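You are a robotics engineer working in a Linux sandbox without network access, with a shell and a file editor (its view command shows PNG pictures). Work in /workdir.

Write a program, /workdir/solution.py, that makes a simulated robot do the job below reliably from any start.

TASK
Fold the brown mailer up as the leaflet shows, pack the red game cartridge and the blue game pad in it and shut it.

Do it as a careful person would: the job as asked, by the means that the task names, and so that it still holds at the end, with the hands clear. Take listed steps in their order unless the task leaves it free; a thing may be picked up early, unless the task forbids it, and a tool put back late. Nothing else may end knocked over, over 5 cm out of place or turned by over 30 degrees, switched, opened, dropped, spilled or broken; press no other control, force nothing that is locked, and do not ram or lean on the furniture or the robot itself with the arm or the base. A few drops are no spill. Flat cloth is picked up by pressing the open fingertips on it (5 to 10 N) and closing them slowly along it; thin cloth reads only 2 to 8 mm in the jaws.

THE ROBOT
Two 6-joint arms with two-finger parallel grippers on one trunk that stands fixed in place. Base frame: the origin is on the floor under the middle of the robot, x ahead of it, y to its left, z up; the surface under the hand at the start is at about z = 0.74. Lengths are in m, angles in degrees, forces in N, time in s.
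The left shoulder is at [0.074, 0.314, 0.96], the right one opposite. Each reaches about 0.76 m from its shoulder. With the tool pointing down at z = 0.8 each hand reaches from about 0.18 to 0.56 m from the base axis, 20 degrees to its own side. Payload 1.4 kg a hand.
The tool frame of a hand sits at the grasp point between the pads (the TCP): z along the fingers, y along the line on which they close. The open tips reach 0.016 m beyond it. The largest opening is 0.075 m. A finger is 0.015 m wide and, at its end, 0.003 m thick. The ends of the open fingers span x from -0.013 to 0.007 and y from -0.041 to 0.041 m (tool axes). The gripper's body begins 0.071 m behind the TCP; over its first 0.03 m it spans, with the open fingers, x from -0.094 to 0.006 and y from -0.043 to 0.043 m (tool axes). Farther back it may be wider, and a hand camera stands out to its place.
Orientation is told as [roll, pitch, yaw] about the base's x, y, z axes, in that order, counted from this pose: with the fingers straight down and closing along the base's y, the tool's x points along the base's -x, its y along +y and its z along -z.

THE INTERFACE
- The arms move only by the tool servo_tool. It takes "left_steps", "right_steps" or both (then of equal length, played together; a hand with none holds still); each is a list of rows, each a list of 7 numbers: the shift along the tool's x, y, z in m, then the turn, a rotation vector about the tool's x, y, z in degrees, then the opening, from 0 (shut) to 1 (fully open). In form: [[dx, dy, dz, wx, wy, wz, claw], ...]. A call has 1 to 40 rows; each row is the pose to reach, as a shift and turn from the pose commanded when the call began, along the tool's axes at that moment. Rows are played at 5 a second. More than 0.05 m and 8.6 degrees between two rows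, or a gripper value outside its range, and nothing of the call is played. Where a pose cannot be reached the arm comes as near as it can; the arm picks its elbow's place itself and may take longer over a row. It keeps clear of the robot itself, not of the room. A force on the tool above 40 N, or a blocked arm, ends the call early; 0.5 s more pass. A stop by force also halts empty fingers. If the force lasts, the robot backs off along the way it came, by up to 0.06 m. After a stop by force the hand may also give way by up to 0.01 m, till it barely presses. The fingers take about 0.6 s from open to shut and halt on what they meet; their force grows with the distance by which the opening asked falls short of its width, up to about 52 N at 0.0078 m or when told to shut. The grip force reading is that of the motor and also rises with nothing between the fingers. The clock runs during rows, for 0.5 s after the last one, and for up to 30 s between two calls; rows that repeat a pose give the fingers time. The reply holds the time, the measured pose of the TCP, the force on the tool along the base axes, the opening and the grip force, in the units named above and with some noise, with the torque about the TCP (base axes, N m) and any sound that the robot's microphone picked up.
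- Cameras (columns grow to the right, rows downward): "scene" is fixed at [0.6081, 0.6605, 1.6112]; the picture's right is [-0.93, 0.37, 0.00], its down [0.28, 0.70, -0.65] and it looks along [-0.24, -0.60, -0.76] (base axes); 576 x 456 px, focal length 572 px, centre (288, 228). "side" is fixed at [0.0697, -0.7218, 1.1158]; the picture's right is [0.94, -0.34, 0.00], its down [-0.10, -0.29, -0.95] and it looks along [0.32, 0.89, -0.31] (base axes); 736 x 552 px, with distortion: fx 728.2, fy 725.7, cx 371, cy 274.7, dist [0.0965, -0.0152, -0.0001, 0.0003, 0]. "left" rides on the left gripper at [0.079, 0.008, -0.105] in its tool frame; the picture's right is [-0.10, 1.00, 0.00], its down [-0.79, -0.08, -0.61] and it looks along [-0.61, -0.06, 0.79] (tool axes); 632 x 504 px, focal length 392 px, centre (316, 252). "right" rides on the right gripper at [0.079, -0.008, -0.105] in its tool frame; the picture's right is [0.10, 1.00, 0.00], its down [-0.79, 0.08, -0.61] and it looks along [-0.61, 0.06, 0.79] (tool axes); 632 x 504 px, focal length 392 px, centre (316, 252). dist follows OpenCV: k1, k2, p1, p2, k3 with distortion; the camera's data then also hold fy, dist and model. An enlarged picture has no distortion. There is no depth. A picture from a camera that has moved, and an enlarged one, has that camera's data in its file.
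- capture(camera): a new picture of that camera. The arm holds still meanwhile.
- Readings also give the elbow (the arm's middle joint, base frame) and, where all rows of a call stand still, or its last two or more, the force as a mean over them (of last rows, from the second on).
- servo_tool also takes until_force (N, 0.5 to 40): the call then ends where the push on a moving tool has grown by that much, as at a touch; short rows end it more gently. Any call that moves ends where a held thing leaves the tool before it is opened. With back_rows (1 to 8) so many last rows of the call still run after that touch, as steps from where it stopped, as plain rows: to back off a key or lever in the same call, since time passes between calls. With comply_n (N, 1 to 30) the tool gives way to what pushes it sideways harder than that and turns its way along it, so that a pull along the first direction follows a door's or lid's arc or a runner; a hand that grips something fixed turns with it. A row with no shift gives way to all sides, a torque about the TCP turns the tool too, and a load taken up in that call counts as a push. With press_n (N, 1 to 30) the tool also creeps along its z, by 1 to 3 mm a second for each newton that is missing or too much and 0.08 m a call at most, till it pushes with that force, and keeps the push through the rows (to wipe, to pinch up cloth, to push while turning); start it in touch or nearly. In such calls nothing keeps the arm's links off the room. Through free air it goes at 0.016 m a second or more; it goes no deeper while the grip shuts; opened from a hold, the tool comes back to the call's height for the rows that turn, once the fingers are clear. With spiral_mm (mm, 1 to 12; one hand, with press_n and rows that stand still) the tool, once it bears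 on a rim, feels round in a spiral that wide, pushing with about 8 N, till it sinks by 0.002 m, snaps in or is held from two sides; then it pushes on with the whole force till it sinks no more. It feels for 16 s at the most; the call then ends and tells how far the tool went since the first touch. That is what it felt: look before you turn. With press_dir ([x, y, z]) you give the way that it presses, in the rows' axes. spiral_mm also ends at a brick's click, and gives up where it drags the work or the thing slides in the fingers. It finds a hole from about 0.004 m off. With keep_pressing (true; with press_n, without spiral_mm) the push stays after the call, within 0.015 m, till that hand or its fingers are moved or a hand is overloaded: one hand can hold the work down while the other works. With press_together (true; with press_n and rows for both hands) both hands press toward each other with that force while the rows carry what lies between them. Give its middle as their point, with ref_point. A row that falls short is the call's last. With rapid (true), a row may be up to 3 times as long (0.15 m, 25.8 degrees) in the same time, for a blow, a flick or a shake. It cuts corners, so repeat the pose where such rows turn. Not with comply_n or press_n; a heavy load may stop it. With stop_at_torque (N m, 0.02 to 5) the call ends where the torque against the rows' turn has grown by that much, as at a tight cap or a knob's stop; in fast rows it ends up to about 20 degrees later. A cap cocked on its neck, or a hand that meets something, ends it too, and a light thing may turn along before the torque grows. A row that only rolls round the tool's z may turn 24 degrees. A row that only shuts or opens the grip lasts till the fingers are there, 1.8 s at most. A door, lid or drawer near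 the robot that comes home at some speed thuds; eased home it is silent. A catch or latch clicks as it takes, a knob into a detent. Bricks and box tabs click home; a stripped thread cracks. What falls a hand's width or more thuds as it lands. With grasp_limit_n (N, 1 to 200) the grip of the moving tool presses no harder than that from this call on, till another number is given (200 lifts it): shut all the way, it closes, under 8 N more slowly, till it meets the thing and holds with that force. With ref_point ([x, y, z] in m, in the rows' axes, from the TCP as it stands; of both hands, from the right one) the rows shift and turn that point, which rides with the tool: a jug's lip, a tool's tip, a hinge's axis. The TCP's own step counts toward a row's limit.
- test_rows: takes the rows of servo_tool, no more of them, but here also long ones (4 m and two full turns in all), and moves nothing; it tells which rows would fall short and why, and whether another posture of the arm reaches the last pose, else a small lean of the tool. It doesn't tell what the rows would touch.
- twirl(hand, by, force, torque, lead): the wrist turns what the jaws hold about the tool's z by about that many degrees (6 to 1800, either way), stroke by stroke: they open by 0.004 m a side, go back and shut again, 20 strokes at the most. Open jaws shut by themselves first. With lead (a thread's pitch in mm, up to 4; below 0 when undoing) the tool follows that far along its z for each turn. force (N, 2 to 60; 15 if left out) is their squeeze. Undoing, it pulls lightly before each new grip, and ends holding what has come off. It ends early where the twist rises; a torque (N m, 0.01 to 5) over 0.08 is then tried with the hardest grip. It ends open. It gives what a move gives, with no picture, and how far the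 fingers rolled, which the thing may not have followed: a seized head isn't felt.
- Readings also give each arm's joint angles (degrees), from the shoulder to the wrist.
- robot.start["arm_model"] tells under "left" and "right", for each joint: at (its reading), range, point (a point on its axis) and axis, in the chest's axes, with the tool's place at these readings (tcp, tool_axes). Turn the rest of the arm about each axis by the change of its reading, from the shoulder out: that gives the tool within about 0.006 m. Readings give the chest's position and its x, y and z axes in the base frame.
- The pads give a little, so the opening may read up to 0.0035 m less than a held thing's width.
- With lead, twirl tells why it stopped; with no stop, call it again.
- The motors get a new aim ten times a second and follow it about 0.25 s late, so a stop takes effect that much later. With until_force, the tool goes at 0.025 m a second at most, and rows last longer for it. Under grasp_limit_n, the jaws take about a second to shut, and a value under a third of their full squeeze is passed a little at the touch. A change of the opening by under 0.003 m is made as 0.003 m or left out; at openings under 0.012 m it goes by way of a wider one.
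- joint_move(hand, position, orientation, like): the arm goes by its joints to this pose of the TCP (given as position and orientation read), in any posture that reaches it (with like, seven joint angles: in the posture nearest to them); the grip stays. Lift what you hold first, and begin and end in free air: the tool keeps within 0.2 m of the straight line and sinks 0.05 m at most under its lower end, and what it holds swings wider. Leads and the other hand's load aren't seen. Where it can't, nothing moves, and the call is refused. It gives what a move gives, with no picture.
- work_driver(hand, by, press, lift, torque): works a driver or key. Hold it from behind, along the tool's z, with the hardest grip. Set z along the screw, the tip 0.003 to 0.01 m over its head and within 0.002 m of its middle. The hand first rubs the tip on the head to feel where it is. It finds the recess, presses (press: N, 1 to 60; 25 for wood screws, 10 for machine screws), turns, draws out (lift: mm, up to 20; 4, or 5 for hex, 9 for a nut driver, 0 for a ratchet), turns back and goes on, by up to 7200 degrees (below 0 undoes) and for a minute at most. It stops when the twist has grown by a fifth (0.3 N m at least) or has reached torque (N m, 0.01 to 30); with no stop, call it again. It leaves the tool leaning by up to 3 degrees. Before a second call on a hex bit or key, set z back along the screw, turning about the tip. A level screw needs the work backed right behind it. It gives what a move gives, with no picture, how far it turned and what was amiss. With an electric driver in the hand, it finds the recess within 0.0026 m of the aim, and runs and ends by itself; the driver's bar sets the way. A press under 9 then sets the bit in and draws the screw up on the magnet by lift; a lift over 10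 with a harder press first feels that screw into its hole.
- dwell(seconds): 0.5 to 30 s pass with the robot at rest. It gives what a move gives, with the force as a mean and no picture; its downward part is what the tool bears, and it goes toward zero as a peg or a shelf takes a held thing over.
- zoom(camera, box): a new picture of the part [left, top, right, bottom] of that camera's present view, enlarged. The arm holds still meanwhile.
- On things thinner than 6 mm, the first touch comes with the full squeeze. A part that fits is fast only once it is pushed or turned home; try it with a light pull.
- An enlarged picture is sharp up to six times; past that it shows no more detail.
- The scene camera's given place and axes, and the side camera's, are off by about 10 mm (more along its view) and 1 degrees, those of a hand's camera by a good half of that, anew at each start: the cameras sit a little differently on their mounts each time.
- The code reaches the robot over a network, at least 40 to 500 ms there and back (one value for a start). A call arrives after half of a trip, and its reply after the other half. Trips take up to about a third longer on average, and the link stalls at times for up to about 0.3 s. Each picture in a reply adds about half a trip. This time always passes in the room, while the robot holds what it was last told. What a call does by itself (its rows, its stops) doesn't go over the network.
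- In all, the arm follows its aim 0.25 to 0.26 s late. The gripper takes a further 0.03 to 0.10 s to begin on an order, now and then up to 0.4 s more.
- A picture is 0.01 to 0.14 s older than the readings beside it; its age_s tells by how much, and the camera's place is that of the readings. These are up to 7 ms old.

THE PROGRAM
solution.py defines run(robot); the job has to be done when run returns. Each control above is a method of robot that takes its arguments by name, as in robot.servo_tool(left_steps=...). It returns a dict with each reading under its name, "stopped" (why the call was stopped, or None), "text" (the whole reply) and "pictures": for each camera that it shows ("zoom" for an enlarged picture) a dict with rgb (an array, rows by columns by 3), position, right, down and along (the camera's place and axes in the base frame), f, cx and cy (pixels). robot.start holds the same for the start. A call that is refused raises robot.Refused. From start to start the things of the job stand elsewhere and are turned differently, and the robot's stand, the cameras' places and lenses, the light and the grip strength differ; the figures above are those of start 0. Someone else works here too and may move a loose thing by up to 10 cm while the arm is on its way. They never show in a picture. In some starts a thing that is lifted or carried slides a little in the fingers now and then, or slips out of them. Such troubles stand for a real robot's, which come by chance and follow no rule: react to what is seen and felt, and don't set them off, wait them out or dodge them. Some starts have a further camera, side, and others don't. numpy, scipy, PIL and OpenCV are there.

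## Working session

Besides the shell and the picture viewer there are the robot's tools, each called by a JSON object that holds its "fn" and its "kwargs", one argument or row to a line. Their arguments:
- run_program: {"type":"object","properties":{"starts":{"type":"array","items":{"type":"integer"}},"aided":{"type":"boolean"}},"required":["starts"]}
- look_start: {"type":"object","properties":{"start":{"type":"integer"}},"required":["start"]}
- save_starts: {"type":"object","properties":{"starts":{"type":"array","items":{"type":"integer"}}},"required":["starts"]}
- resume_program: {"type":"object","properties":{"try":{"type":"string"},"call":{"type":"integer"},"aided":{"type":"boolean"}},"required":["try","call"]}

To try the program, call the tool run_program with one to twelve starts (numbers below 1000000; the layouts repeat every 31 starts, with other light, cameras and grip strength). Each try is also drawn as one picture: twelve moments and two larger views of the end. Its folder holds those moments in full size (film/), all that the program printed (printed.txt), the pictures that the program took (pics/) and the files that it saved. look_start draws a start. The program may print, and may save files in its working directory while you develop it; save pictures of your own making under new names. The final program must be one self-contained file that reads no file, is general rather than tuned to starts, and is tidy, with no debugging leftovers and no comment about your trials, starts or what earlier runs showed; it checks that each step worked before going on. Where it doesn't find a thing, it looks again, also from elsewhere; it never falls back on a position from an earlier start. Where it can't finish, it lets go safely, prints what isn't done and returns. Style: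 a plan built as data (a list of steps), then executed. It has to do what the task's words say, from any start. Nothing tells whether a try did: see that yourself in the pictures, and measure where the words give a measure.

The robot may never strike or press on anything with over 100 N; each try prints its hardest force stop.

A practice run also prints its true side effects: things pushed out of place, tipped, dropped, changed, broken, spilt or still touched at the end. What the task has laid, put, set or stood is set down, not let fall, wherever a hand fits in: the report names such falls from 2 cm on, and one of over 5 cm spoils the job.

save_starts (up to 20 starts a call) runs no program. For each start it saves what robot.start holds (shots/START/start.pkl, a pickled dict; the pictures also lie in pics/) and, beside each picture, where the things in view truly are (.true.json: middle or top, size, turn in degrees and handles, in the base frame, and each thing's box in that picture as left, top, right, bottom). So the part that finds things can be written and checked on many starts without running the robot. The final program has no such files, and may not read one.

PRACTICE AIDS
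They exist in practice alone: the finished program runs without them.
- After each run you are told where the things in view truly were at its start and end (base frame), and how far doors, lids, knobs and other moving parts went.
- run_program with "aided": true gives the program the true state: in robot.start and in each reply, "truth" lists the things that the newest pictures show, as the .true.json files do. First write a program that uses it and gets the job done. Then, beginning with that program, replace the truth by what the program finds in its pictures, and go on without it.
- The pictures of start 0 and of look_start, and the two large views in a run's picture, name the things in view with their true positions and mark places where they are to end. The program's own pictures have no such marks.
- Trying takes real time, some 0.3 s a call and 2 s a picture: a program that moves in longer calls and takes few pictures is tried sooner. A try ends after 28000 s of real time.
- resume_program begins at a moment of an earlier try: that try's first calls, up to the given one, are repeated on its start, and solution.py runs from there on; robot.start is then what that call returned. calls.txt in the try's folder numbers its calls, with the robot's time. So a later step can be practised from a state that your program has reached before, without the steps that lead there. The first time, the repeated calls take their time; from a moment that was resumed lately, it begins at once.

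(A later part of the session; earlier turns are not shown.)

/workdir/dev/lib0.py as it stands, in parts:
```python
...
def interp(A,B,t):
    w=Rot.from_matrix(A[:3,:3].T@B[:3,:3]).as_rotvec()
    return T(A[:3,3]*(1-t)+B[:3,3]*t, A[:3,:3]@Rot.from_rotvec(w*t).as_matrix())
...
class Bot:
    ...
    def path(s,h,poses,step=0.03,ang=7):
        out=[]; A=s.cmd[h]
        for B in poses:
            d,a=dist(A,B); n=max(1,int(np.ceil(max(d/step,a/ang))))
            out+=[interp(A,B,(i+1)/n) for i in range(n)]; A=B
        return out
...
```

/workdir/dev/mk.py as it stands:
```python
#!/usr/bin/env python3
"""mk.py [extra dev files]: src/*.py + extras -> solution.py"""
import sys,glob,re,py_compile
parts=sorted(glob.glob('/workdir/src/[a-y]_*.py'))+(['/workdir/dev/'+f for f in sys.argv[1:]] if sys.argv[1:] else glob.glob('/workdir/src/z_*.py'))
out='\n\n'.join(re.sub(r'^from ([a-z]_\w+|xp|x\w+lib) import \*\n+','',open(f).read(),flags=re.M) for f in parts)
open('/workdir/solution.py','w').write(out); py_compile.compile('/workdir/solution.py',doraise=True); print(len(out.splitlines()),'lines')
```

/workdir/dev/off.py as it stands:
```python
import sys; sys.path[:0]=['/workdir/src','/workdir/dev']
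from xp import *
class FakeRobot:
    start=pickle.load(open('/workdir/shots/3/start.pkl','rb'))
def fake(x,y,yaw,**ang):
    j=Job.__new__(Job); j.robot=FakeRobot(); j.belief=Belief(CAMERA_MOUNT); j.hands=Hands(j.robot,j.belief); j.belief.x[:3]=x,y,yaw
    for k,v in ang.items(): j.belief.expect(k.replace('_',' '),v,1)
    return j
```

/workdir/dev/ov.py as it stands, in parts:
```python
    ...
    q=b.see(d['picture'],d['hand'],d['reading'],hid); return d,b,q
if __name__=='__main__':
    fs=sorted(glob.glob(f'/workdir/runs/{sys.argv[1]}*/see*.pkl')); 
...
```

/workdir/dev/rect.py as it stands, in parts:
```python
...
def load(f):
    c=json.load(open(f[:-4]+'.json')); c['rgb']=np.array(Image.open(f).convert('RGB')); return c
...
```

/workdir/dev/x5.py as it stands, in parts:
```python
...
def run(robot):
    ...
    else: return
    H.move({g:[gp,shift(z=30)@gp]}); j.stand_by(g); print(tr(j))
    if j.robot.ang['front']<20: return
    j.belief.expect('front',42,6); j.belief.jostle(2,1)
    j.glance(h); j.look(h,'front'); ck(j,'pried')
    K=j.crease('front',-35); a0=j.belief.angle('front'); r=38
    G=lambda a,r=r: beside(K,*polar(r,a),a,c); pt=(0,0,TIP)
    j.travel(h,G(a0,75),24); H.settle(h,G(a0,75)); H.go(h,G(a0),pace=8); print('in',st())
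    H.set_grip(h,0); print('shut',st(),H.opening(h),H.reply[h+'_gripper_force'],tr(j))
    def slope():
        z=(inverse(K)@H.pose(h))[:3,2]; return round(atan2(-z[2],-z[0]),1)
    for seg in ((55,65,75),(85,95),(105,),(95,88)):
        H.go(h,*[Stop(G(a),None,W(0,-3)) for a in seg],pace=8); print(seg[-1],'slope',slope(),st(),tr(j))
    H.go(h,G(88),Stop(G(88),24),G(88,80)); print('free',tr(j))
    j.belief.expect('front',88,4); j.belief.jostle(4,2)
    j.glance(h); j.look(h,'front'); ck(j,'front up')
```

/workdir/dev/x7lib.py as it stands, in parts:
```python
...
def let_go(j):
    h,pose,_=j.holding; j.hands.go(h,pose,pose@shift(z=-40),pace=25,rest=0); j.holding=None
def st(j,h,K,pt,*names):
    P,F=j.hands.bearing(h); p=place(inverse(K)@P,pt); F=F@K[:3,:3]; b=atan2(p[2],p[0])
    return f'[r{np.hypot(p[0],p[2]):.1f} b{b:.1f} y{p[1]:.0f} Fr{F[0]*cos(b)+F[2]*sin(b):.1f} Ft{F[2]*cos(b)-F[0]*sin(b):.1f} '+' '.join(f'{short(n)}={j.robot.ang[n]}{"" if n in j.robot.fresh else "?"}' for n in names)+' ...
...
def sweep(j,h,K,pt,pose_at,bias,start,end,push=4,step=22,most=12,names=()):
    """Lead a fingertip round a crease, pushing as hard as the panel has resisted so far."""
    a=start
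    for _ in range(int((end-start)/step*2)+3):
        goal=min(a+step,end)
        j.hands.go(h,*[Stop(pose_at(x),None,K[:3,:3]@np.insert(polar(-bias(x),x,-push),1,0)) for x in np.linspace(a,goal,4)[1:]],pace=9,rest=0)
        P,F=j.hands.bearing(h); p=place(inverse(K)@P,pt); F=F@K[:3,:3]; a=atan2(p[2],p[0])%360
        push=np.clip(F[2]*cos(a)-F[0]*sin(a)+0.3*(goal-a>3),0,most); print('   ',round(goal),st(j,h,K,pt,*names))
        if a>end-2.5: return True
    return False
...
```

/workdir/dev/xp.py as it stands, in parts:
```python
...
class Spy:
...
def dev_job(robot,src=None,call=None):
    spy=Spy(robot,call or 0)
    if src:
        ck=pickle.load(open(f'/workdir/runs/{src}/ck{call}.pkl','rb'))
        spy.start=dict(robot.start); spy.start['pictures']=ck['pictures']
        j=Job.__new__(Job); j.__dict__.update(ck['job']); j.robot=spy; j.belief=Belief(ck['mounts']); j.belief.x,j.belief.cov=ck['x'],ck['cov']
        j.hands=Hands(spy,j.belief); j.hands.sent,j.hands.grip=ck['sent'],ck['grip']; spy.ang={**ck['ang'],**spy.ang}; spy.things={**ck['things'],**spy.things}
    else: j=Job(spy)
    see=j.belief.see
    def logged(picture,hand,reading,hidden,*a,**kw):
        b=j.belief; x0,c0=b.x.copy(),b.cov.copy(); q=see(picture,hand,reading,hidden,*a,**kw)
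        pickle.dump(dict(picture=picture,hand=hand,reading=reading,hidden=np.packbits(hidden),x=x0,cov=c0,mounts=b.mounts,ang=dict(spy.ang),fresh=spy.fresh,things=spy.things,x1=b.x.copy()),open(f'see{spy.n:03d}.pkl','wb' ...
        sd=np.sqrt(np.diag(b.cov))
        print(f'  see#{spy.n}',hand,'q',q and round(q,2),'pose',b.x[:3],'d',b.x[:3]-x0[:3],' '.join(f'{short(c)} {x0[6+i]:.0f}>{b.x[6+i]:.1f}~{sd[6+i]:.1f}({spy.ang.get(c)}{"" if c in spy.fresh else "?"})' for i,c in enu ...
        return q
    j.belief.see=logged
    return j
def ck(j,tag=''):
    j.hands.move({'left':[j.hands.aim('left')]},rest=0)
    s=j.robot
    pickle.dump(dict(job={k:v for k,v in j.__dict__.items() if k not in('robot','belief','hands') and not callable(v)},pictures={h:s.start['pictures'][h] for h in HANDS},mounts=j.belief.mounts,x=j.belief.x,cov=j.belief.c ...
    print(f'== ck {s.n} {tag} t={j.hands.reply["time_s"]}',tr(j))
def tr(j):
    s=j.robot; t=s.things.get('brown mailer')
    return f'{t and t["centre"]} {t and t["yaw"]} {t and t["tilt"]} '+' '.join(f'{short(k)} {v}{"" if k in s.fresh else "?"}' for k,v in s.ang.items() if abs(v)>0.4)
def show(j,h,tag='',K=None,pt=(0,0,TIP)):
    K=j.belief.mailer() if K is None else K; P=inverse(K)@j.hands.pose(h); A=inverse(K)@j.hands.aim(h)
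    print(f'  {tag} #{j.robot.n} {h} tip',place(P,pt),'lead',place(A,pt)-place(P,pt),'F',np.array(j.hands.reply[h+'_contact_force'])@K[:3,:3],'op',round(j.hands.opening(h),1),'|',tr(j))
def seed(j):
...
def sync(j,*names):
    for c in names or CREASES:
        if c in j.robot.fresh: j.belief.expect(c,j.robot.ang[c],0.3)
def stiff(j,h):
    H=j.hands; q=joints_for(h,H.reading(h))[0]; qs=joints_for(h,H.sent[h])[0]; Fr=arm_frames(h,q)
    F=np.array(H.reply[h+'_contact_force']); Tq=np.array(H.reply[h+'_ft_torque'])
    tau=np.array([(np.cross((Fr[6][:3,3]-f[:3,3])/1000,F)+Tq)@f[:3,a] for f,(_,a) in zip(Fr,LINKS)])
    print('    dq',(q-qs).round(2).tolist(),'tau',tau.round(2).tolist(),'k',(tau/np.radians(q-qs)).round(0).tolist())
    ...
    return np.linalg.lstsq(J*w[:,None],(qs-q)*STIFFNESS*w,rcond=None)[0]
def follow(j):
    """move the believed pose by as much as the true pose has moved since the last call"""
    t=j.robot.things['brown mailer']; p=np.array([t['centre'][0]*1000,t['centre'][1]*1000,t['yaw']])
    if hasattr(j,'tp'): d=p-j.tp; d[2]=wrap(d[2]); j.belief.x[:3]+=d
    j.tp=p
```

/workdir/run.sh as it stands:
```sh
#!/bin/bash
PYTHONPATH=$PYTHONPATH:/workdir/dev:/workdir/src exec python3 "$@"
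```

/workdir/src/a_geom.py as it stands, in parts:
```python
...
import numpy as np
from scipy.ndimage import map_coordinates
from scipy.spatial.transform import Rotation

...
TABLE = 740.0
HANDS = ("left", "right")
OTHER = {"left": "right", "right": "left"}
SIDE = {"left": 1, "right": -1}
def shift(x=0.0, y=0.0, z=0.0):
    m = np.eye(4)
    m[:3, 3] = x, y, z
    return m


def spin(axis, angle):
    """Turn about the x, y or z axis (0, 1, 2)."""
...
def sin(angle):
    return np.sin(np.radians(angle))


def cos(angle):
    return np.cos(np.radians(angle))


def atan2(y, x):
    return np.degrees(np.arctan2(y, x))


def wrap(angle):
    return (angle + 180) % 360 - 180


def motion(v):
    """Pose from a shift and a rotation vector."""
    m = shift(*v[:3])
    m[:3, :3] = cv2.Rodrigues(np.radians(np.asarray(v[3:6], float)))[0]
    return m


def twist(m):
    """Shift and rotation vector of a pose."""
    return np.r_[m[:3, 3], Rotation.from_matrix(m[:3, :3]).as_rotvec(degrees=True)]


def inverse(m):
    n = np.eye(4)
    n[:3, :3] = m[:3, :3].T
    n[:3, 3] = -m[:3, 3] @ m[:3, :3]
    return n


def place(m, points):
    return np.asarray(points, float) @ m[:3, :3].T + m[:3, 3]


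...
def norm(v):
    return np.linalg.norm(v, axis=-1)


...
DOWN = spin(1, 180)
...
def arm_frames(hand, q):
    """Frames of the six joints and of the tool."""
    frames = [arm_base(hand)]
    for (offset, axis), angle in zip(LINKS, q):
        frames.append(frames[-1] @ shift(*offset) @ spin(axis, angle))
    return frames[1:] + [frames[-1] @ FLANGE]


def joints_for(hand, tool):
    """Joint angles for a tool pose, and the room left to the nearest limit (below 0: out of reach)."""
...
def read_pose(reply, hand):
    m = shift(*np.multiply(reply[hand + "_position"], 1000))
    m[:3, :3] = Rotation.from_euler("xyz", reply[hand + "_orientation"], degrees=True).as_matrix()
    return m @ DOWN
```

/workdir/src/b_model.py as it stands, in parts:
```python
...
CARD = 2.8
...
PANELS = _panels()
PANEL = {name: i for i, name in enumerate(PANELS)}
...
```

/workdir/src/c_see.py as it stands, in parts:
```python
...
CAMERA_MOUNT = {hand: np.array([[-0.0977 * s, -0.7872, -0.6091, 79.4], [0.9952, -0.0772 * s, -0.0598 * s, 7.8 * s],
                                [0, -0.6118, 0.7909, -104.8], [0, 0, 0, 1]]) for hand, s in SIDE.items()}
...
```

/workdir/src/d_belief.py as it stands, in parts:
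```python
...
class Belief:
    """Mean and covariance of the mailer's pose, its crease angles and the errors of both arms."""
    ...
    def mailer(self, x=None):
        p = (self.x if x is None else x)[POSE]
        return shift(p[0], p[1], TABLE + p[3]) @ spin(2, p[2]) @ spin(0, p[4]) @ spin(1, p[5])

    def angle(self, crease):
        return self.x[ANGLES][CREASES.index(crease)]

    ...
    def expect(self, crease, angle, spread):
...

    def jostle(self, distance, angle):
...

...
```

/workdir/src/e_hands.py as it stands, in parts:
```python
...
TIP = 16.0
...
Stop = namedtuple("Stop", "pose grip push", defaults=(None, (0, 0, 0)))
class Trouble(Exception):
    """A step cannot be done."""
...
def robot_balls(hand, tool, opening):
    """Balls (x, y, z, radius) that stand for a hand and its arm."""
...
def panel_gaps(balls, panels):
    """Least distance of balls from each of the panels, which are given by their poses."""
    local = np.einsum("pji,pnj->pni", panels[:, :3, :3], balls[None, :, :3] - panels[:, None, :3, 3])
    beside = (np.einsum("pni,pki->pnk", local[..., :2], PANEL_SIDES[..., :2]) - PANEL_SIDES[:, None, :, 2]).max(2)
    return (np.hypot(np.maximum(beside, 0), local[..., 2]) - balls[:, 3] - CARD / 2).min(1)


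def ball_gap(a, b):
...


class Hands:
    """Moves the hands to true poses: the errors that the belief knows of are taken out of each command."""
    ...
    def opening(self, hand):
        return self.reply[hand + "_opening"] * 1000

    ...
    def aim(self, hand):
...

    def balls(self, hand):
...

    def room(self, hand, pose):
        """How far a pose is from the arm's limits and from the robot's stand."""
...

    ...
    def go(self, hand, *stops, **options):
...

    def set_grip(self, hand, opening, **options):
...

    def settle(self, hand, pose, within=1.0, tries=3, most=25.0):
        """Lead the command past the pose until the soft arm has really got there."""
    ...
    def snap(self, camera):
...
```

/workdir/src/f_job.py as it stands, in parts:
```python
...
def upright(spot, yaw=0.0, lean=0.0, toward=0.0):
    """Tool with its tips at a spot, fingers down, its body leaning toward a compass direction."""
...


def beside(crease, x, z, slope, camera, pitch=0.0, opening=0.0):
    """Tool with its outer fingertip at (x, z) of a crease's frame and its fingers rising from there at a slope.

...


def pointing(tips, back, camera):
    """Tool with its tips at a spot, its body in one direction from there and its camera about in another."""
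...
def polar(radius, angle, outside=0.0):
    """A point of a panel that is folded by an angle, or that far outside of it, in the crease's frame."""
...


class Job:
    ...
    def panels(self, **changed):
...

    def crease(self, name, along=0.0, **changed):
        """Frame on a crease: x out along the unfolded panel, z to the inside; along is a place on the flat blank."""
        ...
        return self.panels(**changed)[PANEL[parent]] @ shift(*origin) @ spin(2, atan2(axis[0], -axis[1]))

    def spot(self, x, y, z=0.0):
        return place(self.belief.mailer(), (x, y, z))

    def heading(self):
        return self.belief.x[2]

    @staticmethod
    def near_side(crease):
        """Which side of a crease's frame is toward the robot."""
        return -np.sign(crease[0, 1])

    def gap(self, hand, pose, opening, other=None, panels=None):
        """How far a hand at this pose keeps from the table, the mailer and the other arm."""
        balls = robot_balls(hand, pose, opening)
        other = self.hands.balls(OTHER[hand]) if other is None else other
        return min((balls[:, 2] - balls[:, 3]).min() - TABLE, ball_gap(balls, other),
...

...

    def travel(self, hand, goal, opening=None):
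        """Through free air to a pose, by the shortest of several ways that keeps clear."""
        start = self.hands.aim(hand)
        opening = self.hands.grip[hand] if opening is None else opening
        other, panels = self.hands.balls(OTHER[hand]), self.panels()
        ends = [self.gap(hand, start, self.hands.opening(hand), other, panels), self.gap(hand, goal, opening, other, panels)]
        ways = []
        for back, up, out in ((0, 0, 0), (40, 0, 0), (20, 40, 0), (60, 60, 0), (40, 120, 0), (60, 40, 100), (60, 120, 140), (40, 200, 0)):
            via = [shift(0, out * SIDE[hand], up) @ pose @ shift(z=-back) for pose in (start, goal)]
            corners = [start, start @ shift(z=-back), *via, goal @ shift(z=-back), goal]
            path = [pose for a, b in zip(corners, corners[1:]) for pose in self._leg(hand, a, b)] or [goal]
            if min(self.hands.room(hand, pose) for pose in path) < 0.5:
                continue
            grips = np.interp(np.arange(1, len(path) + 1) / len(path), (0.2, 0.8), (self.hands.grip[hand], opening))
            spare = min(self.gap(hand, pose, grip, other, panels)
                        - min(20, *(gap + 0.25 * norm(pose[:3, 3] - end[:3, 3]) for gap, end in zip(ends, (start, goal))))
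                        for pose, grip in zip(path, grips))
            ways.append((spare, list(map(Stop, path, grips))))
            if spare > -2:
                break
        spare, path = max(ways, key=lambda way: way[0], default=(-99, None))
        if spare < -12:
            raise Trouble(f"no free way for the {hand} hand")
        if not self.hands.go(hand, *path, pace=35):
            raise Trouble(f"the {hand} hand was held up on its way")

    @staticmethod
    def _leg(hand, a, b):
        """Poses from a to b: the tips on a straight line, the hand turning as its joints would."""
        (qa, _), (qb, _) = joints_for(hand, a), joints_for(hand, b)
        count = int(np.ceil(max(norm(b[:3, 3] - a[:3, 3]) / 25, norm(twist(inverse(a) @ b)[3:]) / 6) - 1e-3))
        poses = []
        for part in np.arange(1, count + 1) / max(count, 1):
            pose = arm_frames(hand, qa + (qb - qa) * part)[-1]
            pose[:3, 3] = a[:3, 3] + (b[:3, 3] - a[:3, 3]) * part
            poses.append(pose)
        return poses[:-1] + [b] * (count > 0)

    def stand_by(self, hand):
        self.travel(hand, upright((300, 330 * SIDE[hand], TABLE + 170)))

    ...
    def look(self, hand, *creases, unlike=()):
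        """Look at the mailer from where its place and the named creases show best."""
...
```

```bash
cd /workdir && cat > dev/x8lib.py <<'EOF'
from x7lib import *
def tips_down(j,x,y,toward,turn,lean,op):
    pose=upright((x,y,0),toward+turn,lean,toward)
    at=place(pose,[(a,b*(op/2+3),TIP) for a in (-6,6) for b in (-1,1)])
    return j.belief.mailer()@shift(z=CARD-at[:,2].min())@pose
def press_at(j,hand,pose,opening,force):
    j.travel(hand,shift(z=22)@pose,opening); j.hands.go(hand,shift(z=4)@pose,pace=8,rest=0); j.hands.go(hand,Stop(pose,None,(0,0,-force)),pace=20,rest=0)
    j.holding=(hand,pose,force)
def refresh(j):
    j.hands.snap('scene'); sync(j); follow(j)
def raise_back2(j,h,peak,hold=6,along=0):
    H=j.hands; g=OTHER[h]; K=j.crease('back',along); c=j.near_side(K); pt=(0,0,TIP); names=['back','lid','flap']; S=lambda: st(j,h,K,pt,*names)
    press_at(j,g,tips_down(j,0,25,315,45,41,0),0,10)
    T=lambda x,z,s=34: beside(K,x,z,s,c,0,0)
    over=lambda b: T(*polar(np.interp(b,(2,14),(182,179)),b),np.interp(b,(5,90),(34,50)))
    j.travel(h,T(215,24),0); H.settle(h,T(215,24),2); j.hands.snap('scene')
    H.go(h,T(198,11),T(182,6),pace=8); print('under',S())
    H.go(h,*[Stop(over(b),None,(0,0,1.2)) for b in (4,7,11,16,22)],pace=8,rest=0); print('lifted',S())
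    sweep(j,h,K,pt,over,lambda b:0,22,peak+10,push=1.2,step=30,most=3,names=names)
    H.reply=j.robot.dwell(seconds=hold); print('held',S())
    H.go(h,*[over(b) for b in np.linspace(peak+10,45,6)],over(45)@shift(z=-50),pace=20,rest=0); print('rest',S())
    let_go(j); sync(j,'back','lid','flap')
def front_grip(j,along,angle,camera,pitch=0,r=36):
    return beside(j.crease('front',along),*polar(r,angle),angle,camera,pitch)
def turn_box(j,h,x,y,yaw):
    H=j.hands; a=j.belief.angle('front'); c=j.near_side(j.crease('front'))
    G=front_grip(j,0,a,c); j.travel(h,G@shift(z=-40),24); H.settle(h,G@shift(z=-40)); H.go(h,G,pace=8); H.set_grip(h,0)
    p0=j.belief.x[:3].copy(); rel=inverse(j.belief.mailer())@H.pose(h); goal=np.array([x,y,p0[2]+wrap(yaw-p0[2])])
    at=lambda p: shift(p[0],p[1],TABLE)@spin(2,p[2])@rel
    H.go(h,*[at(p) for p in np.linspace(p0,goal,10)],pace=12); H.settle(h,at(goal),2)
    M=H.pose(h)@inverse(rel); j.belief.x[:3]=M[0,3],M[1,3],atan2(M[1,0],M[0,0]); j.belief.jostle(4,2)
    H.set_grip(h,24); H.go(h,H.aim(h)@shift(z=-45)); print('turned',j.belief.x[:3],tr(j)); del j.tp
EARS={'back':((28,54,92),(72,50,140)),'front':((15,32,-10),(45,28,15))}
def ear_pose(j,name,b,r=32,h=37):
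    wall=j.panels()[PANEL[PANELS[name][0]]]; sx=np.sign(PANELS[name][1][0]); sy=1 if 'back' in name else -1
    u,v,n=wall[:3,0]*sx,wall[:3,1]*sy,wall[:3,2]; o=place(wall,(80*sx,sy*(49+h),0))
    p=np.array(EARS[name.split()[1]]); lam,lean,gam=p[0]+(p[1]-p[0])*np.clip(b/140,0,1)
    x,z=polar(r,b,3); return pointing(o+x*u+z*n,cos(lean)*v+sin(lean)*(cos(lam)*u+sin(lam)*n),cos(gam)*u+sin(gam)*n)
def fold_ear(j,h,name,peak=140,hold=4):
    H=j.hands; K=j.crease(name,(49+37)*(1 if 'back' in name else -1)); pt=(0,0,TIP); names=[name,name.split()[1]]; S=lambda: st(j,h,K,pt,*names)
    over=lambda b: ear_pose(j,name,b); out=ear_pose(j,name,-14,62,50)
    j.travel(h,out,0); H.settle(h,out,2); H.go(h,ear_pose(j,name,-20,40),over(-15),pace=8); j.hands.snap('scene'); print('behind',S())
    sweep(j,h,K,pt,over,lambda b:0,-15,peak,push=1.8,step=40,most=4,names=names)
    H.reply=j.robot.dwell(seconds=hold); print('held',S())
    H.go(h,*[over(b) for b in np.linspace(peak,60,5)],ear_pose(j,name,60,40,80),pace=16,rest=0); print('rest',S()); sync(j,name)
EOF
cat > dev/x8.py <<'EOF'
from x8lib import *
def run(robot):
    j=dev_job(robot,'027_start3',65)
    raise_back2(j,'left',100)
    j.stand_by('right'); j.stand_by('left'); refresh(j); ck(j,'back up')
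    turn_box(j,'left',385,30,-90); j.stand_by('left'); refresh(j); j.look('right'); j.stand_by('right'); j.look('left'); refresh(j); ck(j,'turned')
    press_at(j,'left',tips_down(j,-165,-10,90,0,0,50),50,12)
    fold_ear(j,'right','right back ear'); fold_ear(j,'right','right front ear')
    let_go(j); j.stand_by('left'); j.look('right','right back ear','right front ear'); refresh(j); ck(j,'ears')
EOF
dev/mk.py xp.py x7lib.py x8lib.py x8.py
```

```text
1028 lines
```

{"fn": "resume_program", "kwargs": {
  "try": "027_start3",
  "call": 65,
  "aided": true
}}

```text
start 3: the program crashed; ended at 178 s after 0 calls; force stops 0; side effects: none; picture: runs/032_start3/film.png
truly, at the start (base frame, m): brown mailer middle [0.354, 0.161, 0.741], turned 25.0 degrees; red game cartridge middle [0.491, 0.365, 0.748], turned 108.0 degrees; brown mailer inside top [0.352, 0.164, 0.743], turned 25.0 degrees; blue game pad middle [0.388, -0.234, 0.748], turned -28.0 degrees; brown mailer left front ear middle [0.294, 0.049, 0.741], turned to -0.0 degrees (shut 90.0, open 0.0); brown mailer left inner wall middle [0.194, 0.086, 0.741], turned to -0.0 degrees (shut 90.0, open 0.0); brown mailer left wall top middle [0.223, 0.1, 0.741], turned to -0.0 degrees (shut 90.0, open 0.0); brown mailer left outer wall middle [0.252, 0.113, 0.741], turned to -0.0 degrees (shut 90.0, open 0.0); brown mailer front wall middle [0.387, 0.09, 0.741], turned to 0.0 degrees (shut 90.0, open 0.0); brown mailer back wall middle [0.321, 0.231, 0.741], turned to -0.0 degrees (shut 90.0, open 0.0); brown mailer lid middle [0.289, 0.301, 0.741], turned to -0.0 degrees (shut 90.0, open 0.0); brown mailer left lid wing middle [0.205, 0.262, 0.741], turned to 0.0 degrees (shut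 90.0, open 0.0); brown mailer left back ear middle [0.23, 0.187, 0.741], turned to 0.0 degrees (shut 90.0, open 0.0); brown mailer right lid wing middle [0.374, 0.34, 0.741], turned to 0.0 degrees (shut 90.0, open 0.0); brown mailer right back ear middle [0.414, 0.273, 0.741], turned to 0.0 degrees (shut 90.0, open 0.0); brown mailer tuck flap middle [0.259, 0.367, 0.741], turned to -0.0 degrees (shut 90.0, open 0.0)
truly, at the end (base frame, m): brown mailer middle [0.368, 0.015, 0.742], turned 6.0 degrees; red game cartridge middle [0.491, 0.365, 0.748], turned 108.0 degrees; brown mailer inside top [0.368, 0.019, 0.743], turned 6.0 degrees; blue game pad middle [0.388, -0.234, 0.748], turned -28.0 degrees; brown mailer tuck flap middle [0.345, 0.237, 0.755], turned to 31.5 degrees (shut 90.0, open 0.0); brown mailer lid middle [0.352, 0.168, 0.742], turned to 0.0 degrees (shut 90.0, open 0.0); brown mailer right lid wing middle [0.445, 0.178, 0.742], turned to 0.2 degrees (shut 90.0, open 0.0); brown mailer left lid wing middle [0.26, 0.159, 0.742], turned to 0.5 degrees (shut 90.0, open 0.0); brown mailer back wall middle [0.36, 0.093, 0.742], turned to -0.0 degrees (shut 90.0, open 0.0); brown mailer right back ear middle [0.461, 0.101, 0.742], turned to 0.3 degrees (shut 90.0, open 0.0); brown mailer left back ear middle [0.26, 0.081, 0.742], turned to 0.5 degrees (shut 90.0, open 0.0); brown mailer left front ear middle [0.273, -0.051, 0.768], turned to 0.1 degrees (shut 90.0, open 0.0); brown mailer right outer wall middle [0.48, 0.026, 0.742], turned to 0.0 degrees (shut 90.0, open 0.0); brown mailer left outer wall middle [0.256, 0.003, 0.742], turned to 0.0 degrees (shut 90.0, open 0.0); brown mailer front wall middle [0.374, -0.042, 0.769], turned to 74.7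 degrees (shut 90.0, open 0.0); brown mailer right wall top middle [0.512, 0.029, 0.742], turned to -0.0 degrees (shut 90.0, open 0.0)
truly, parts that move: brown mailer left front ear turns from 90 (shut) to 0 (open) degrees: -0 at the start, -0 to 0.1 on the way, 0.1 at the end; brown mailer left inner wall turns from 90 (shut) to 0 (open) degrees: -0 at the start, -0 to -0 on the way, -0 at the end; brown mailer left wall top turns from 90 (shut) to 0 (open) degrees: -0 at the start, -0 to -0 on the way, -0 at the end; brown mailer left outer wall turns from 90 (shut) to 0 (open) degrees: -0 at the start, -0 to -0 on the way, 0 at the end; brown mailer front wall turns from 90 (shut) to 0 (open) degrees: 0 at the start, 0 to 74.7 on the way, 74.7 at the end; brown mailer back wall turns from 90 (shut) to 0 (open) degrees: -0 at the start, -0 to -0 on the way, -0 at the end; brown mailer lid turns from 90 (shut) to 0 (open) degrees: -0 at the start, -0 to -0 on the way, 0 at the end; brown mailer left lid wing turns from 90 (shut) to 0 (open) degrees: 0 at the start, 0 to 0.5 on the way, 0.5 at the end
Traceback (most recent call last):
  File "solution.py", line 1023, in run
    raise_back2(j,'left',100)
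    ~~~~~~~~~~~^^^^^^^^^^^^^^
  File "solution.py", line 986, in raise_back2
    press_at(j,g,tips_down(j,0,25,315,45,41,0),0,10)
    ~~~~~~~~^^^^^^^^^^^^^^^^^^^^^^^^^^^^^^^^^^^^^^^^
  File "solution.py", line 980, in press_at
    j.travel(hand,shift(z=22)@pose,opening); j.hands.go(hand,shift(z=4)@pose,pace=8,rest=0); j.hands.go(hand,Stop(pose,None,(0,0,-force)),pace=20,rest=0)
    ~~~~~~~~^^^^^^^^^^^^^^^^^^^^^^^^^^^^^^^
  File "solution.py", line 768, in travel
    raise Trouble(f"no free way for the {hand} hand")
<run_path>.Trouble: no free way for the right hand
```

```bash
cd /workdir && cat > dev/dry.py <<'EOF'
"""dry.py module [src call]: run a program on a kinematic stand-in (no physics)"""
import sys; sys.path[:0]=['/workdir/src','/workdir/dev']
from xp import *
import importlib
class Dry:
    Refused=RuntimeError
    def __init__(s,start=3,ck=None):
        s.start=dict(pickle.load(open(f'/workdir/shots/{start}/start.pkl','rb'))); s.t=0; s.pics=s.start['pictures']
        s.cmd={h:read_pose(s.start,h) for h in HANDS}; s.op={h:75. for h in HANDS}
        if ck: c=pickle.load(open(ck,'rb')); s.cmd,s.op=dict(c['sent']),dict(c['grip'])
        s.start.update(s.reply())
    def reply(s):
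        r=dict(stopped=None,text='',time_s=round(s.t,1),pictures=s.pics)
        for h in HANDS:
            m=s.cmd[h]@DOWN
            r.update({h+'_position':m[:3,3]/1000,h+'_orientation':Rotation.from_matrix(m[:3,:3]).as_euler('xyz',degrees=True),h+'_contact_force':[0,0,0],h+'_ft_torque':[0,0,0],h+'_opening':s.op[h]/1000,h+'_gripper_force':0})
        return r
    def servo_tool(s,**kw):
        for h in HANDS:
            if h+'_steps' in kw:
                rows=kw[h+'_steps']; n=len(rows); last=np.eye(4)
                for r in rows:
                    m=motion(np.multiply(r[:6],(1e3,1e3,1e3,1,1,1))); d=twist(inverse(last)@m); last=m
                    assert norm(d[:3])<=50 and norm(d[3:])<=8.6,d
                s.cmd[h]=s.cmd[h]@m; s.op[h]=rows[-1][6]*75
        s.t+=n/5+0.8; return s.reply()
    def dwell(s,seconds): s.t+=seconds; return s.reply()
    def capture(s,camera): return s.reply()
if __name__=='__main__':
    Belief.see=lambda *a,**k: 0.9
    m=importlib.import_module(sys.argv[1]); os.chdir('/tmp')
    m.run(Dry(ck=f'/workdir/runs/{sys.argv[2]}/ck{sys.argv[3]}.pkl' if sys.argv[2:] else None))
EOF
cat > /tmp/t.py <<'EOF'
from dry import *
from x8lib import *
j=dev_job(Dry(ck='/workdir/runs/027_start3/ck65.pkl'),'027_start3',65)
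p=tips_down(j,0,25,315,45,41,0); h='right'
print(j.hands.room(h,p),j.hands.room(h,shift(z=22)@p),j.gap(h,shift(z=22)@p,0),j.gap(h,j.hands.aim(h),75),j.hands.room(h,j.hands.aim(h)),j.hands.pose('left'))
B=robot_balls(h,shift(z=22)@p,0); print(panel_gaps(B,j.panels()).round(),ball_gap(B,j.hands.balls('left')))
EOF
./run.sh /tmp/t.py
```

```text
-3.0142535793194156 -5.018517771388076 11.470828629166766 169.95631685172737 22.91847240449519 [[ -0.9   0.4  -0.1 337.4]
 [  0.3   0.5  -0.8 319.8]
 [ -0.3  -0.7  -0.6 813.7]
 [  0.    0.    0.    1. ]]
[ 23.  12.  33.  82. 174.  44.  11.  20.  35.  39.  77.  79.  90.  82. 138. 145.  78.] 249.0984732920443
```

```bash
cd /workdir && sed -i 's/tips_down(j,0,25,315,45,41,0)/tips_down(j,0,25,280,80,33,0)/' dev/x8lib.py && sed -i 's/^def follow(j):/def follow(j):\n    if not j.robot.fresh: j.tp=getattr(j,"tp",None); return/' dev/xp.py && python3 - <<'EOF'
s=open('/workdir/dev/xp.py').read()
s=s.replace("""        if c in j.robot.fresh: j.belief.expect(c,j.robot.ang[c],0.3)""","""        if c in j.robot.fresh: j.belief.expect(c,j.robot.ang[c],0.3)
def guess(j,name,a):
    j.belief.expect(name,a,8); sync(j,name)""")
open('/workdir/dev/xp.py','w').write(s)
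s=open('/workdir/dev/x8lib.py').read()
s=s.replace("let_go(j); sync(j,'back','lid','flap')","let_go(j); guess(j,'back',0.64*(peak-11.5)); sync(j,'lid','flap')").replace("print('rest',S()); sync(j,name)","print('rest',S()); guess(j,name,0.62*(peak-11.5))").replace("; del j.tp","; j.__dict__.pop('tp',0)")
open('/workdir/dev/x8lib.py','w').write(s)
EOF
./run.sh dev/dry.py x8 027_start3 65 2>&1 | grep -v '^    ' | tail -30
```

```text
under [r182.1 b1.9 y0 Fr-0.0 Ft-0.0 bac=-0.0? lid=0.0? fla=31.5?]
lifted [r178.6 b23.6 y-0 Fr-0.0 Ft-0.0 bac=-0.0? lid=0.0? fla=31.5?]
held [r178.9 b110.0 y0 Fr0.0 Ft-0.0 bac=-0.0? lid=0.0? fla=31.5?]
rest [r228.9 b44.2 y0 Fr0.0 Ft0.0 bac=-0.0? lid=0.0? fla=31.5?]
== ck 82 back up t=45.6 [0.368, 0.015, 0.742] 6.0 0 fro 74.7? Lwin 0.5? Lbacear 0.5? fla 31.5?
Traceback (most recent call last):
  File "/workdir/dev/dry.py", line 32, in <module>
  File "/workdir/dev/x8.py", line 6, in run
  File "/workdir/dev/x8lib.py", line 27, in turn_box
  File "/workdir/src/f_job.py", line 97, in travel
e_hands.Trouble: no free way for the left hand
```

```bash
cd /workdir && cat > /tmp/t.py <<'EOF'
from off import *
from x8lib import *
for x,y in ((368,18),(368,60),(435,60),(480,80)):
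  j=fake(x,y,0,front=75,back=57,flap=31); h='left'; c=j.near_side(j.crease('front'))
  for along in (0,-40):
    for pitch in (0,15,30):
        G=front_grip(j,along,75,c,pitch); print(x,y,along,pitch,round(j.hands.room(h,G)),round(j.hands.room(h,G@shift(z=-40))),round(j.gap(h,G@shift(z=-40),24)),joints_for(h,G@shift(z=-40))[0])
EOF
./run.sh /tmp/t.py
```

```text
368 18 0 0 -7 -20 -37 [-48.5  78.9 -76.2  98.7   9.9 -49.5]
368 18 0 15 23 14 -76 [-53.7  59.6 -40.2  73.5  20.9 -52.3]
368 18 0 30 36 18 -62 [-59.3  47.8 -15.6  53.5  33.  -54. ]
368 18 -40 0 8 -4 -64 [-51.9  70.7 -60.6  91.8   9.2 -52.8]
368 18 -40 15 22 19 -72 [-57.6  53.  -27.7  69.2  20.6 -56.4]
368 18 -40 30 -4 -8 -49 [-63.8  44.3  -9.3  53.6  33.2 -59.3]
368 60 0 0 12 1 -32 [-45.3  66.6 -52.5  86.7  10.5 -46.3]
368 60 0 15 32 25 -76 [-50.6  49.3 -20.9  63.4  21.  -48.9]
368 60 0 30 36 18 -67 [-56.4  39.6  -0.9  45.1  32.7 -50.6]
368 60 -40 0 19 10 -58 [-48.7  56.2 -32.6  77.7   9.8 -49.7]
368 60 -40 15 22 27 -76 [-54.7  43.9 -11.3  60.7  20.8 -53.3]
368 60 -40 30 -4 -8 -53 [-61.1  36.2   4.9  45.9  33.1 -56.2]
435 60 0 0 -23 -36 7 [-40.3  79.2 -76.2  96.9  11.4 -41.3]
435 60 0 15 23 15 -30 [-44.7  62.6 -45.9  72.8  21.1 -42.7]
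435 60 0 30 48 41 -61 [-49.5  47.2 -14.2  46.5  31.7 -42.5]
435 60 -40 0 3 -10 -8 [-43.2  78.6 -76.2  98.1  10.9 -44.2]
435 60 -40 15 29 22 -59 [-48.1  53.7 -29.   66.1  21.1 -46.3]
435 60 -40 30 50 43 -87 [-53.5  42.3  -5.6  45.3  32.4 -47.1]
480 80 0 0 -46 -58 21 [-35.9  79.6 -76.2  95.6  12.1 -36.8]
480 80 0 15 6 1 10 [-39.7  74.4 -69.3  82.4  21.  -37.3]
480 80 0 30 48 43 -28 [-43.9  50.2 -19.4  45.5  30.5 -36.1]
480 80 -40 0 -14 -27 19 [-38.4  79.  -76.2  96.7  11.7 -39.3]
480 80 -40 15 27 20 -17 [-42.7  58.3 -37.7  68.1  21.1 -40.5]
480 80 -40 30 51 45 -46 [-47.4  44.2  -8.8  42.8  31.3 -40.1]
```

```bash
cd /workdir && sed -i 's/    return (np.hypot(np.maximum(beside, 0), local\[..., 2\]) - balls\[:, 3\] - CARD \/ 2).min(1)/    return (np.hypot(np.maximum(beside, 0), local[..., 2]) - np.minimum(balls[:, 3], 42) - CARD \/ 2).min(1)/' src/e_hands.py && cat > dev/off.py <<'EOF'
import sys; sys.path[:0]=['/workdir/src','/workdir/dev']
from dry import *
def fake(x,y,yaw,**ang):
    r=Dry(); r.cmd={h:upright((300,330*SIDE[h],TABLE+170)) for h in HANDS}; r.start.update(r.reply())
    j=Job.__new__(Job); j.robot=Spy(r); j.belief=Belief(CAMERA_MOUNT); j.hands=Hands(j.robot,j.belief); j.belief.x[:3]=x,y,yaw
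    for k,v in ang.items(): j.belief.expect(k.replace('_',' '),v,1)
    return j
EOF
./run.sh /tmp/t.py | cut -c1-30
```

```text
368 18 0 0 -7 -20 21 [-48.5  7
368 18 0 15 23 14 19 [-53.7  5
368 18 0 30 36 18 15 [-59.3  4
368 18 -40 0 8 -4 21 [-51.9  7
368 18 -40 15 22 19 19 [-57.6 
368 18 -40 30 -4 -8 15 [-63.8 
368 60 0 0 12 1 21 [-45.3  66.
368 60 0 15 32 25 19 [-50.6  4
368 60 0 30 36 18 15 [-56.4  3
368 60 -40 0 19 10 21 [-48.7  
368 60 -40 15 22 27 19 [-54.7 
368 60 -40 30 -4 -8 15 [-61.1 
435 60 0 0 -23 -36 21 [-40.3  
435 60 0 15 23 15 19 [-44.7  6
435 60 0 30 48 41 15 [-49.5  4
435 60 -40 0 3 -10 21 [-43.2  
435 60 -40 15 29 22 19 [-48.1 
435 60 -40 30 50 43 15 [-53.5 
480 80 0 0 -46 -58 21 [-35.9  
480 80 0 15 6 1 19 [-39.7  74.
480 80 0 30 48 43 15 [-43.9  5
480 80 -40 0 -14 -27 21 [-38.4
480 80 -40 15 27 20 19 [-42.7 
480 80 -40 30 51 45 15 [-47.4 
```

```bash
cd /workdir && sed -i 's/G=front_grip(j,0,a,c);/G=front_grip(j,0,a,c,20);/' dev/x8lib.py && ./run.sh dev/dry.py x8 027_start3 65 2>&1 | grep -v '^    ' | tail -12 | cut -c1-150 && dev/mk.py xp.py x7lib.py x8lib.py x8.py
```

```text
under [r182.1 b1.9 y0 Fr-0.0 Ft-0.0 bac=-0.0? lid=0.0? fla=31.5?]
lifted [r178.6 b23.6 y-0 Fr-0.0 Ft-0.0 bac=-0.0? lid=0.0? fla=31.5?]
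held [r178.9 b110.0 y0 Fr0.0 Ft-0.0 bac=-0.0? lid=0.0? fla=31.5?]
rest [r228.9 b44.2 y0 Fr0.0 Ft0.0 bac=-0.0? lid=0.0? fla=31.5?]
== ck 82 back up t=45.6 [0.368, 0.015, 0.742] 6.0 0 fro 74.7? Lwin 0.5? Lbacear 0.5? fla 31.5?
Traceback (most recent call last):
  File "/workdir/dev/dry.py", line 32, in <module>
  File "/workdir/dev/x8.py", line 6, in run
  File "/workdir/dev/x8lib.py", line 27, in turn_box
  File "/workdir/src/f_job.py", line 97, in travel
e_hands.Trouble: no free way for the left hand
1031 lines
```

```bash
cd /workdir && python3 - <<'EOF'
s=open('src/f_job.py').read()
old=s[s.index("    def travel("):s.index("    @staticmethod\n    def _leg")]
new='''    def travel(self, hand, goal, opening=None):
        """Through free air to a pose, by the shortest way that keeps clear."""
        ends = [Stop(self.hands.aim(hand), self.hands.grip[hand]), Stop(goal, self.hands.grip[hand] if opening is None else opening)]
        other, panels = self.hands.balls(OTHER[hand]), self.panels()
        end_gaps = [self.gap(hand, pose, grip, other, panels) for pose, grip, _ in ends]
        end_room = min(1, *(self.hands.room(hand, end.pose) for end in ends))

        def spare(pose, grip, _):
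            need = min(18, *(gap + 0.25 * norm(pose[:3, 3] - end.pose[:3, 3]) for gap, end in zip(end_gaps, ends)))
            return self.gap(hand, pose, grip, other, panels) - need if self.hands.room(hand, pose) >= end_room else -99

        nodes = ends + [Stop(way, grip) for pose, grip, _ in ends for far in (30, 80) for way in (pose @ shift(z=-far), shift(z=far) @ pose)]
        for count, slack in ((0, 2), (40, 2), (120, 10)):
            nodes = nodes[:10] + [node for node in self._waypoints(hand, ends, count) if spare(*node) > -slack]
            path = self._route(hand, nodes, lambda stop: spare(*stop) > -slack)
            if path:
                if not self.hands.go(hand, *path, pace=35):
                    raise Trouble(f"the {hand} hand was held up on its way")
                return
        raise Trouble(f"no free way for the {hand} hand")

    @staticmethod
    def _waypoints(hand, ends, count):
        """Poses scattered over the room between and above two ends."""
        chance = np.random.default_rng(0)
        for _ in range(count):
            part = chance.uniform()
            pose = arm_frames(hand, sum(w * joints_for(hand, end.pose)[0] for w, end in zip((1 - part, part), ends)))[-1]
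            spot = ends[0].pose[:3, 3] * (1 - part) + ends[1].pose[:3, 3] * part + chance.uniform((-130, -110, 10), (60, 110, 190))
            pose = spin(2, joints_for(hand, pose)[0][0]) @ spin(1, chance.uniform(-45, 5)) @ spin(2, -joints_for(hand, pose)[0][0]) @ pose
            pose[:3, 3] = spot
            yield Stop(pose, ends[1].grip)

    def _route(self, hand, nodes, clear):
        """The shortest clear chain of legs from the first node to the second."""
        cost = np.array([[25 + norm(twist(inverse(a.pose) @ b.pose) * (1, 1, 1, 2, 2, 2)) for b in nodes] for a in nodes])
        legs = {}
        for _ in range(150):
            length, before = dijkstra(cost, indices=0, return_predecessors=True)
            if np.isinf(length[1]):
                break
            chain = [1]
            while chain[0]:
                chain.insert(0, before[chain[0]])
            for a, b in zip(chain, chain[1:]):
                if (a, b) not in legs:
                    poses = self._leg(hand, nodes[a].pose, nodes[b].pose)
                    legs[a, b] = list(map(Stop, poses, np.linspace(nodes[a].grip, nodes[b].grip, len(poses) + 1)[1:]))
                    if not all(map(clear, legs[a, b][::-1])):
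                        cost[a, b] = np.inf
                        break
            else:
                return [stop for leg in zip(chain, chain[1:]) for stop in legs[leg]]
        return None

'''
s=s.replace(old,new).replace("return poses[:-1] + [b] * (count > 0)","return poses[:-1] + [b]")
open('src/f_job.py','w').write(s)
s=open('src/a_geom.py').read()
s=s.replace("from scipy.ndimage import map_coordinates\n","from scipy.sparse.csgraph import dijkstra\n")
open('src/a_geom.py','w').write(s)
EOF
time ./run.sh dev/dry.py x8 027_start3 65 2>&1 | grep -v '^    ' | tail -12 | cut -c1-150 && dev/mk.py xp.py x7lib.py x8lib.py x8.py
```

```text
turned [384.9  30.1 -90. ] [0.368, 0.015, 0.742] 6.0 0 fro 74.7? Lwin 0.5? Lbacear 0.5? fla 31.5?
  see#92 right q 0.9 pose [384.9  30.1 -90. ] d [0. 0. 0.] bac 57>56.6~8.0(-0.0?)
  see#95 left q 0.9 pose [384.9  30.1 -90. ] d [0. 0. 0.] bac 57>56.6~8.0(-0.0?)
== ck 97 turned t=78.6 [0.368, 0.015, 0.742] 6.0 0 fro 74.7? Lwin 0.5? Lbacear 0.5? fla 31.5?
behind [r32.2 b-20.4 y0 Fr0.0 Ft0.0 Rbacear=0.3? bac=-0.0?]
held [r32.2 b136.8 y1 Fr0.0 Ft-0.0 Rbacear=0.3? bac=-0.0?]
rest [r40.1 b55.7 y43 Fr0.0 Ft-0.0 Rbacear=0.3? bac=-0.0?]
behind [r32.1 b-20.3 y0 Fr-0.0 Ft-0.0 Rfroear=0.0? fro=74.7?]
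held [r31.7 b137.7 y-0 Fr-0.0 Ft-0.0 Rfroear=0.0? fro=74.7?]
rest [r40.2 b55.8 y-43 Fr0.0 Ft-0.0 Rfroear=0.0? fro=74.7?]
  see#129 right q 0.9 pose [384.9  30.1 -90. ] d [0. 0. 0.] bac 57>56.6~8.0(-0.0?) Rbacear 80>79.7~8.0(0.3?) Rfroear 80>79.7~8.0(0.0?)
== ck 131 ears t=140.6 [0.368, 0.015, 0.742] 6.0 0 fro 74.7? Lwin 0.5? Lbacear 0.5? fla 31.5?
1060 lines
real	0m4.755s
user	0m4.874s
sys	0m0.050s
```

```bash
cd /workdir && sed -i 's/a=atan2(p\[2\],p\[0\])%360/a=goal+wrap(atan2(p[2],p[0])-goal)/' dev/x7lib.py && sed -i 's/x,z=polar(r,b,3); return pointing/x,z=polar(r,b,0); return pointing/' dev/x8lib.py && sed -i 's/def fold_ear(j,h,name,peak=140/def fold_ear(j,h,name,peak=134/' dev/x8lib.py && dev/mk.py xp.py x7lib.py x8lib.py x8.py
```

```text
1060 lines
```

{"fn": "resume_program", "kwargs": {
  "try": "027_start3",
  "call": 65,
  "aided": true
}}

```text
start 3: the program ran to its end; ended at 341 s after 66 calls; force stops 0; side effects: none; picture: runs/033_start3/film.png
truly, at the start (base frame, m): brown mailer middle [0.354, 0.161, 0.741], turned 25.0 degrees; red game cartridge middle [0.491, 0.365, 0.748], turned 108.0 degrees; brown mailer inside top [0.352, 0.164, 0.743], turned 25.0 degrees; blue game pad middle [0.388, -0.234, 0.748], turned -28.0 degrees; brown mailer left front ear middle [0.294, 0.049, 0.741], turned to -0.0 degrees (shut 90.0, open 0.0); brown mailer left inner wall middle [0.194, 0.086, 0.741], turned to -0.0 degrees (shut 90.0, open 0.0); brown mailer left wall top middle [0.223, 0.1, 0.741], turned to -0.0 degrees (shut 90.0, open 0.0); brown mailer left outer wall middle [0.252, 0.113, 0.741], turned to -0.0 degrees (shut 90.0, open 0.0); brown mailer front wall middle [0.387, 0.09, 0.741], turned to 0.0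 degrees (shut 90.0, open 0.0); brown mailer back wall middle [0.321, 0.231, 0.741], turned to -0.0 degrees (shut 90.0, open 0.0); brown mailer lid middle [0.289, 0.301, 0.741], turned to -0.0 degrees (shut 90.0, open 0.0); brown mailer left lid wing middle [0.205, 0.262, 0.741], turned to 0.0 degrees (shut 90.0, open 0.0); brown mailer left back ear middle [0.23, 0.187, 0.741], turned to 0.0 degrees (shut 90.0, open 0.0); brown mailer right lid wing middle [0.374, 0.34, 0.741], turned to 0.0 degrees (shut 90.0, open 0.0); brown mailer right back ear middle [0.414, 0.273, 0.741], turned to 0.0 degrees (shut 90.0, open 0.0); brown mailer tuck flap middle [0.259, 0.367, 0.741], turned to -0.0 degrees (shut 90.0, open 0.0)
truly, at the end (base frame, m): brown mailer middle [0.388, 0.024, 0.742], turned -91.0 degrees; red game cartridge middle [0.491, 0.365, 0.748], turned 108.0 degrees; brown mailer inside top [0.392, 0.024, 0.743], turned -91.0 degrees; blue game pad middle [0.388, -0.234, 0.748], turned -28.0 degrees; brown mailer right wall top middle [0.386, -0.12, 0.742], turned to 0.3 degrees (shut 90.0, open 0.0); brown mailer right front ear middle [0.331, -0.076, 0.768], turned to 1.2 degrees (shut 90.0, open 0.0); brown mailer right inner wall middle [0.386, -0.152, 0.742], turned to 0.1 degrees (shut 90.0, open 0.0); brown mailer right outer wall middle [0.387, -0.088, 0.742], turned to 0.0 degrees (shut 90.0, open 0.0); brown mailer right back ear middle [0.442, -0.06, 0.776], turned to 80.4 degrees (shut 90.0, open 0.0); brown mailer right lid wing middle [0.512, -0.07, 0.814], turned to 0.2 degrees (shut 90.0, open 0.0); brown mailer front wall middle [0.331, 0.025, 0.769], turned to 74.8 degrees (shut 90.0, open 0.0); brown mailer back wall middle [0.458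, 0.024, 0.762], turned to 43.3 degrees (shut 90.0, open 0.0); brown mailer lid middle [0.513, 0.023, 0.814], turned to 0.4 degrees (shut 90.0, open 0.0); brown mailer tuck flap middle [0.554, 0.023, 0.871], turned to 31.6 degrees (shut 90.0, open 0.0); brown mailer left inner wall middle [0.389, 0.201, 0.742], turned to -0.3 degrees (shut 90.0, open 0.0); brown mailer left front ear middle [0.332, 0.126, 0.768], turned to 0.1 degrees (shut 90.0, open 0.0)
truly, parts that move: brown mailer left front ear turns from 90 (shut) to 0 (open) degrees: -0 at the start, -0 to 0.1 on the way, 0.1 at the end; brown mailer left inner wall turns from 90 (shut) to 0 (open) degrees: -0 at the start, -0.5 to -0 on the way, -0.3 at the end; brown mailer left wall top turns from 90 (shut) to 0 (open) degrees: -0 at the start, -0 to 0.9 on the way, 0.3 at the end; brown mailer left outer wall turns from 90 (shut) to 0 (open) degrees: -0 at the start, -0.1 to 2.7 on the way, -0 at the end; brown mailer front wall turns from 90 (shut) to 0 (open) degrees: 0 at the start, 0 to 106.4 on the way, 74.8 at the end; brown mailer back wall turns from 90 (shut) to 0 (open) degrees: -0 at the start, -0 to 96.7 on the way, 43.3 at the end; brown mailer lid turns from 90 (shut) to 0 (open) degrees: -0 at the start, -0 to 12.2 on the way, 0.4 at the end; brown mailer left lid wing turns from 90 (shut) to 0 (open) degrees: 0 at the start, 0 to 0.5 on the way, 0.4 at the end
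under [r182.9 b1.8 y-0 Fr-0.5 Ft-0.1 bac=0.2 lid=-0.0 fla=31.5]
lifted [r179.7 b21.6 y-0 Fr0.1 Ft1.2 bac=11.1 lid=8.5 fla=33.0]
    52 [r178.7 b51.6 y-0 Fr0.0 Ft1.3 bac=37.3 lid=12.2 fla=38.4]
    82 [r180.2 b81.6 y2 Fr-0.7 Ft1.4 bac=66.6 lid=11.9 fla=39.2]
    110 [r181.8 b109.9 y2 Fr-0.7 Ft1.9 bac=95.8 lid=10.5 fla=39.1]
held [r182.3 b110.0 y2 Fr-0.8 Ft1.9 bac=96.7 lid=9.3 fla=39.1]
rest [r227.3 b43.7 y2 Fr1.2 Ft0.3 bac=51.7 lid=1.1 fla=31.7]
== ck 82 back up t=227.6 [0.368, 0.015, 0.741] 6.0 0 fro 74.7 bac 51.5 lid 1.1 Lwin 0.5 Lbacear 0.5 fla 31.7
turned [386.1  27.4 -90.1] [0.386, 0.024, 0.741] -91.0 0 fro 73.4 bac 49.7 lid 0.8 Lwin 0.5 Lbacear 0.5 fla 31.7? Routwal 0.5
  see#96 right q 0.88 pose [386.3  28.7 -90.2] d [ 0.2  1.3 -0.1] 
  see#99 left q 0.84 pose [387.2  27.9 -90.4] d [ 0.8 -0.8 -0.2] 
== ck 101 turned t=273.4 [0.386, 0.024, 0.741] -91.0 0 fro 73.4 bac 49.7 lid 0.8 Lwin 0.5 Lbacear 0.5 fla 31.7? Routwal 0.5
behind [r35.9 b-18.8 y-3 Fr-0.4 Ft0.4 Rbacear=2.6 bac=49.7]
    25 [r33.7 b27.7 y2 Fr-1.0 Ft1.4 Rbacear=22.9 bac=59.0]
    68 [r31.4 b61.8 y-0 Fr-0.4 Ft1.9 Rbacear=61.2 bac=58.2]
    102 [r33.9 b108.3 y-1 Fr0.4 Ft0.5 Rbacear=115.3 bac=46.7]
astray right [11.4  9.6  8.8]
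    134 [r31.1 b128.9 y-1 Fr0.2 Ft3.4 Rbacear=133.1 bac=43.0]
    134 [r30.6 b134.5 y-1 Fr0.3 Ft3.4 Rbacear=137.6 bac=42.7]
held [r30.6 b134.7 y-1 Fr0.3 Ft3.3 Rbacear=137.7 bac=42.7]
rest [r47.7 b52.4 y29 Fr-2.4 Ft1.1 Rbacear=80.5 bac=43.3]
astray right [-14.3 -13.4  -0.1]
behind [r33.2 b-16.8 y-1 Fr-0.5 Ft-0.3 Rfroear=2.1 fro=73.8]
    25 [r32.4 b31.3 y-2 Fr-0.3 Ft1.5 Rfroear=11.9 fro=97.1]
astray right [10.9  6.7  7.3]
    71 [r24.7 b66.9 y-4 Fr1.4 Ft2.9 Rfroear=8.7 fro=106.4]
    107 [r19.2 b147.6 y-5 Fr1.9 Ft-0.7 Rfroear=1.5 fro=98.0]
held [r19.5 b147.1 y-5 Fr2.0 Ft-0.6 Rfroear=1.5 fro=98.0]
rest [r32.3 b44.9 y-40 Fr1.3 Ft0.8 Rfroear=1.2 fro=74.8]
  see#129 right q 0.61 pose [387.3  26.8 -90.4] d [ 0.1 -1.1  0. ] bac 50>49.7~0.3(43.3)
== ck 131 ears t=340.9 [0.388, 0.024, 0.742] -91.0 0 fro 74.8 bac 43.3 Lbacear 0.5? Rbacear 80.4 fla 31.6 Rfroear 1.2
```

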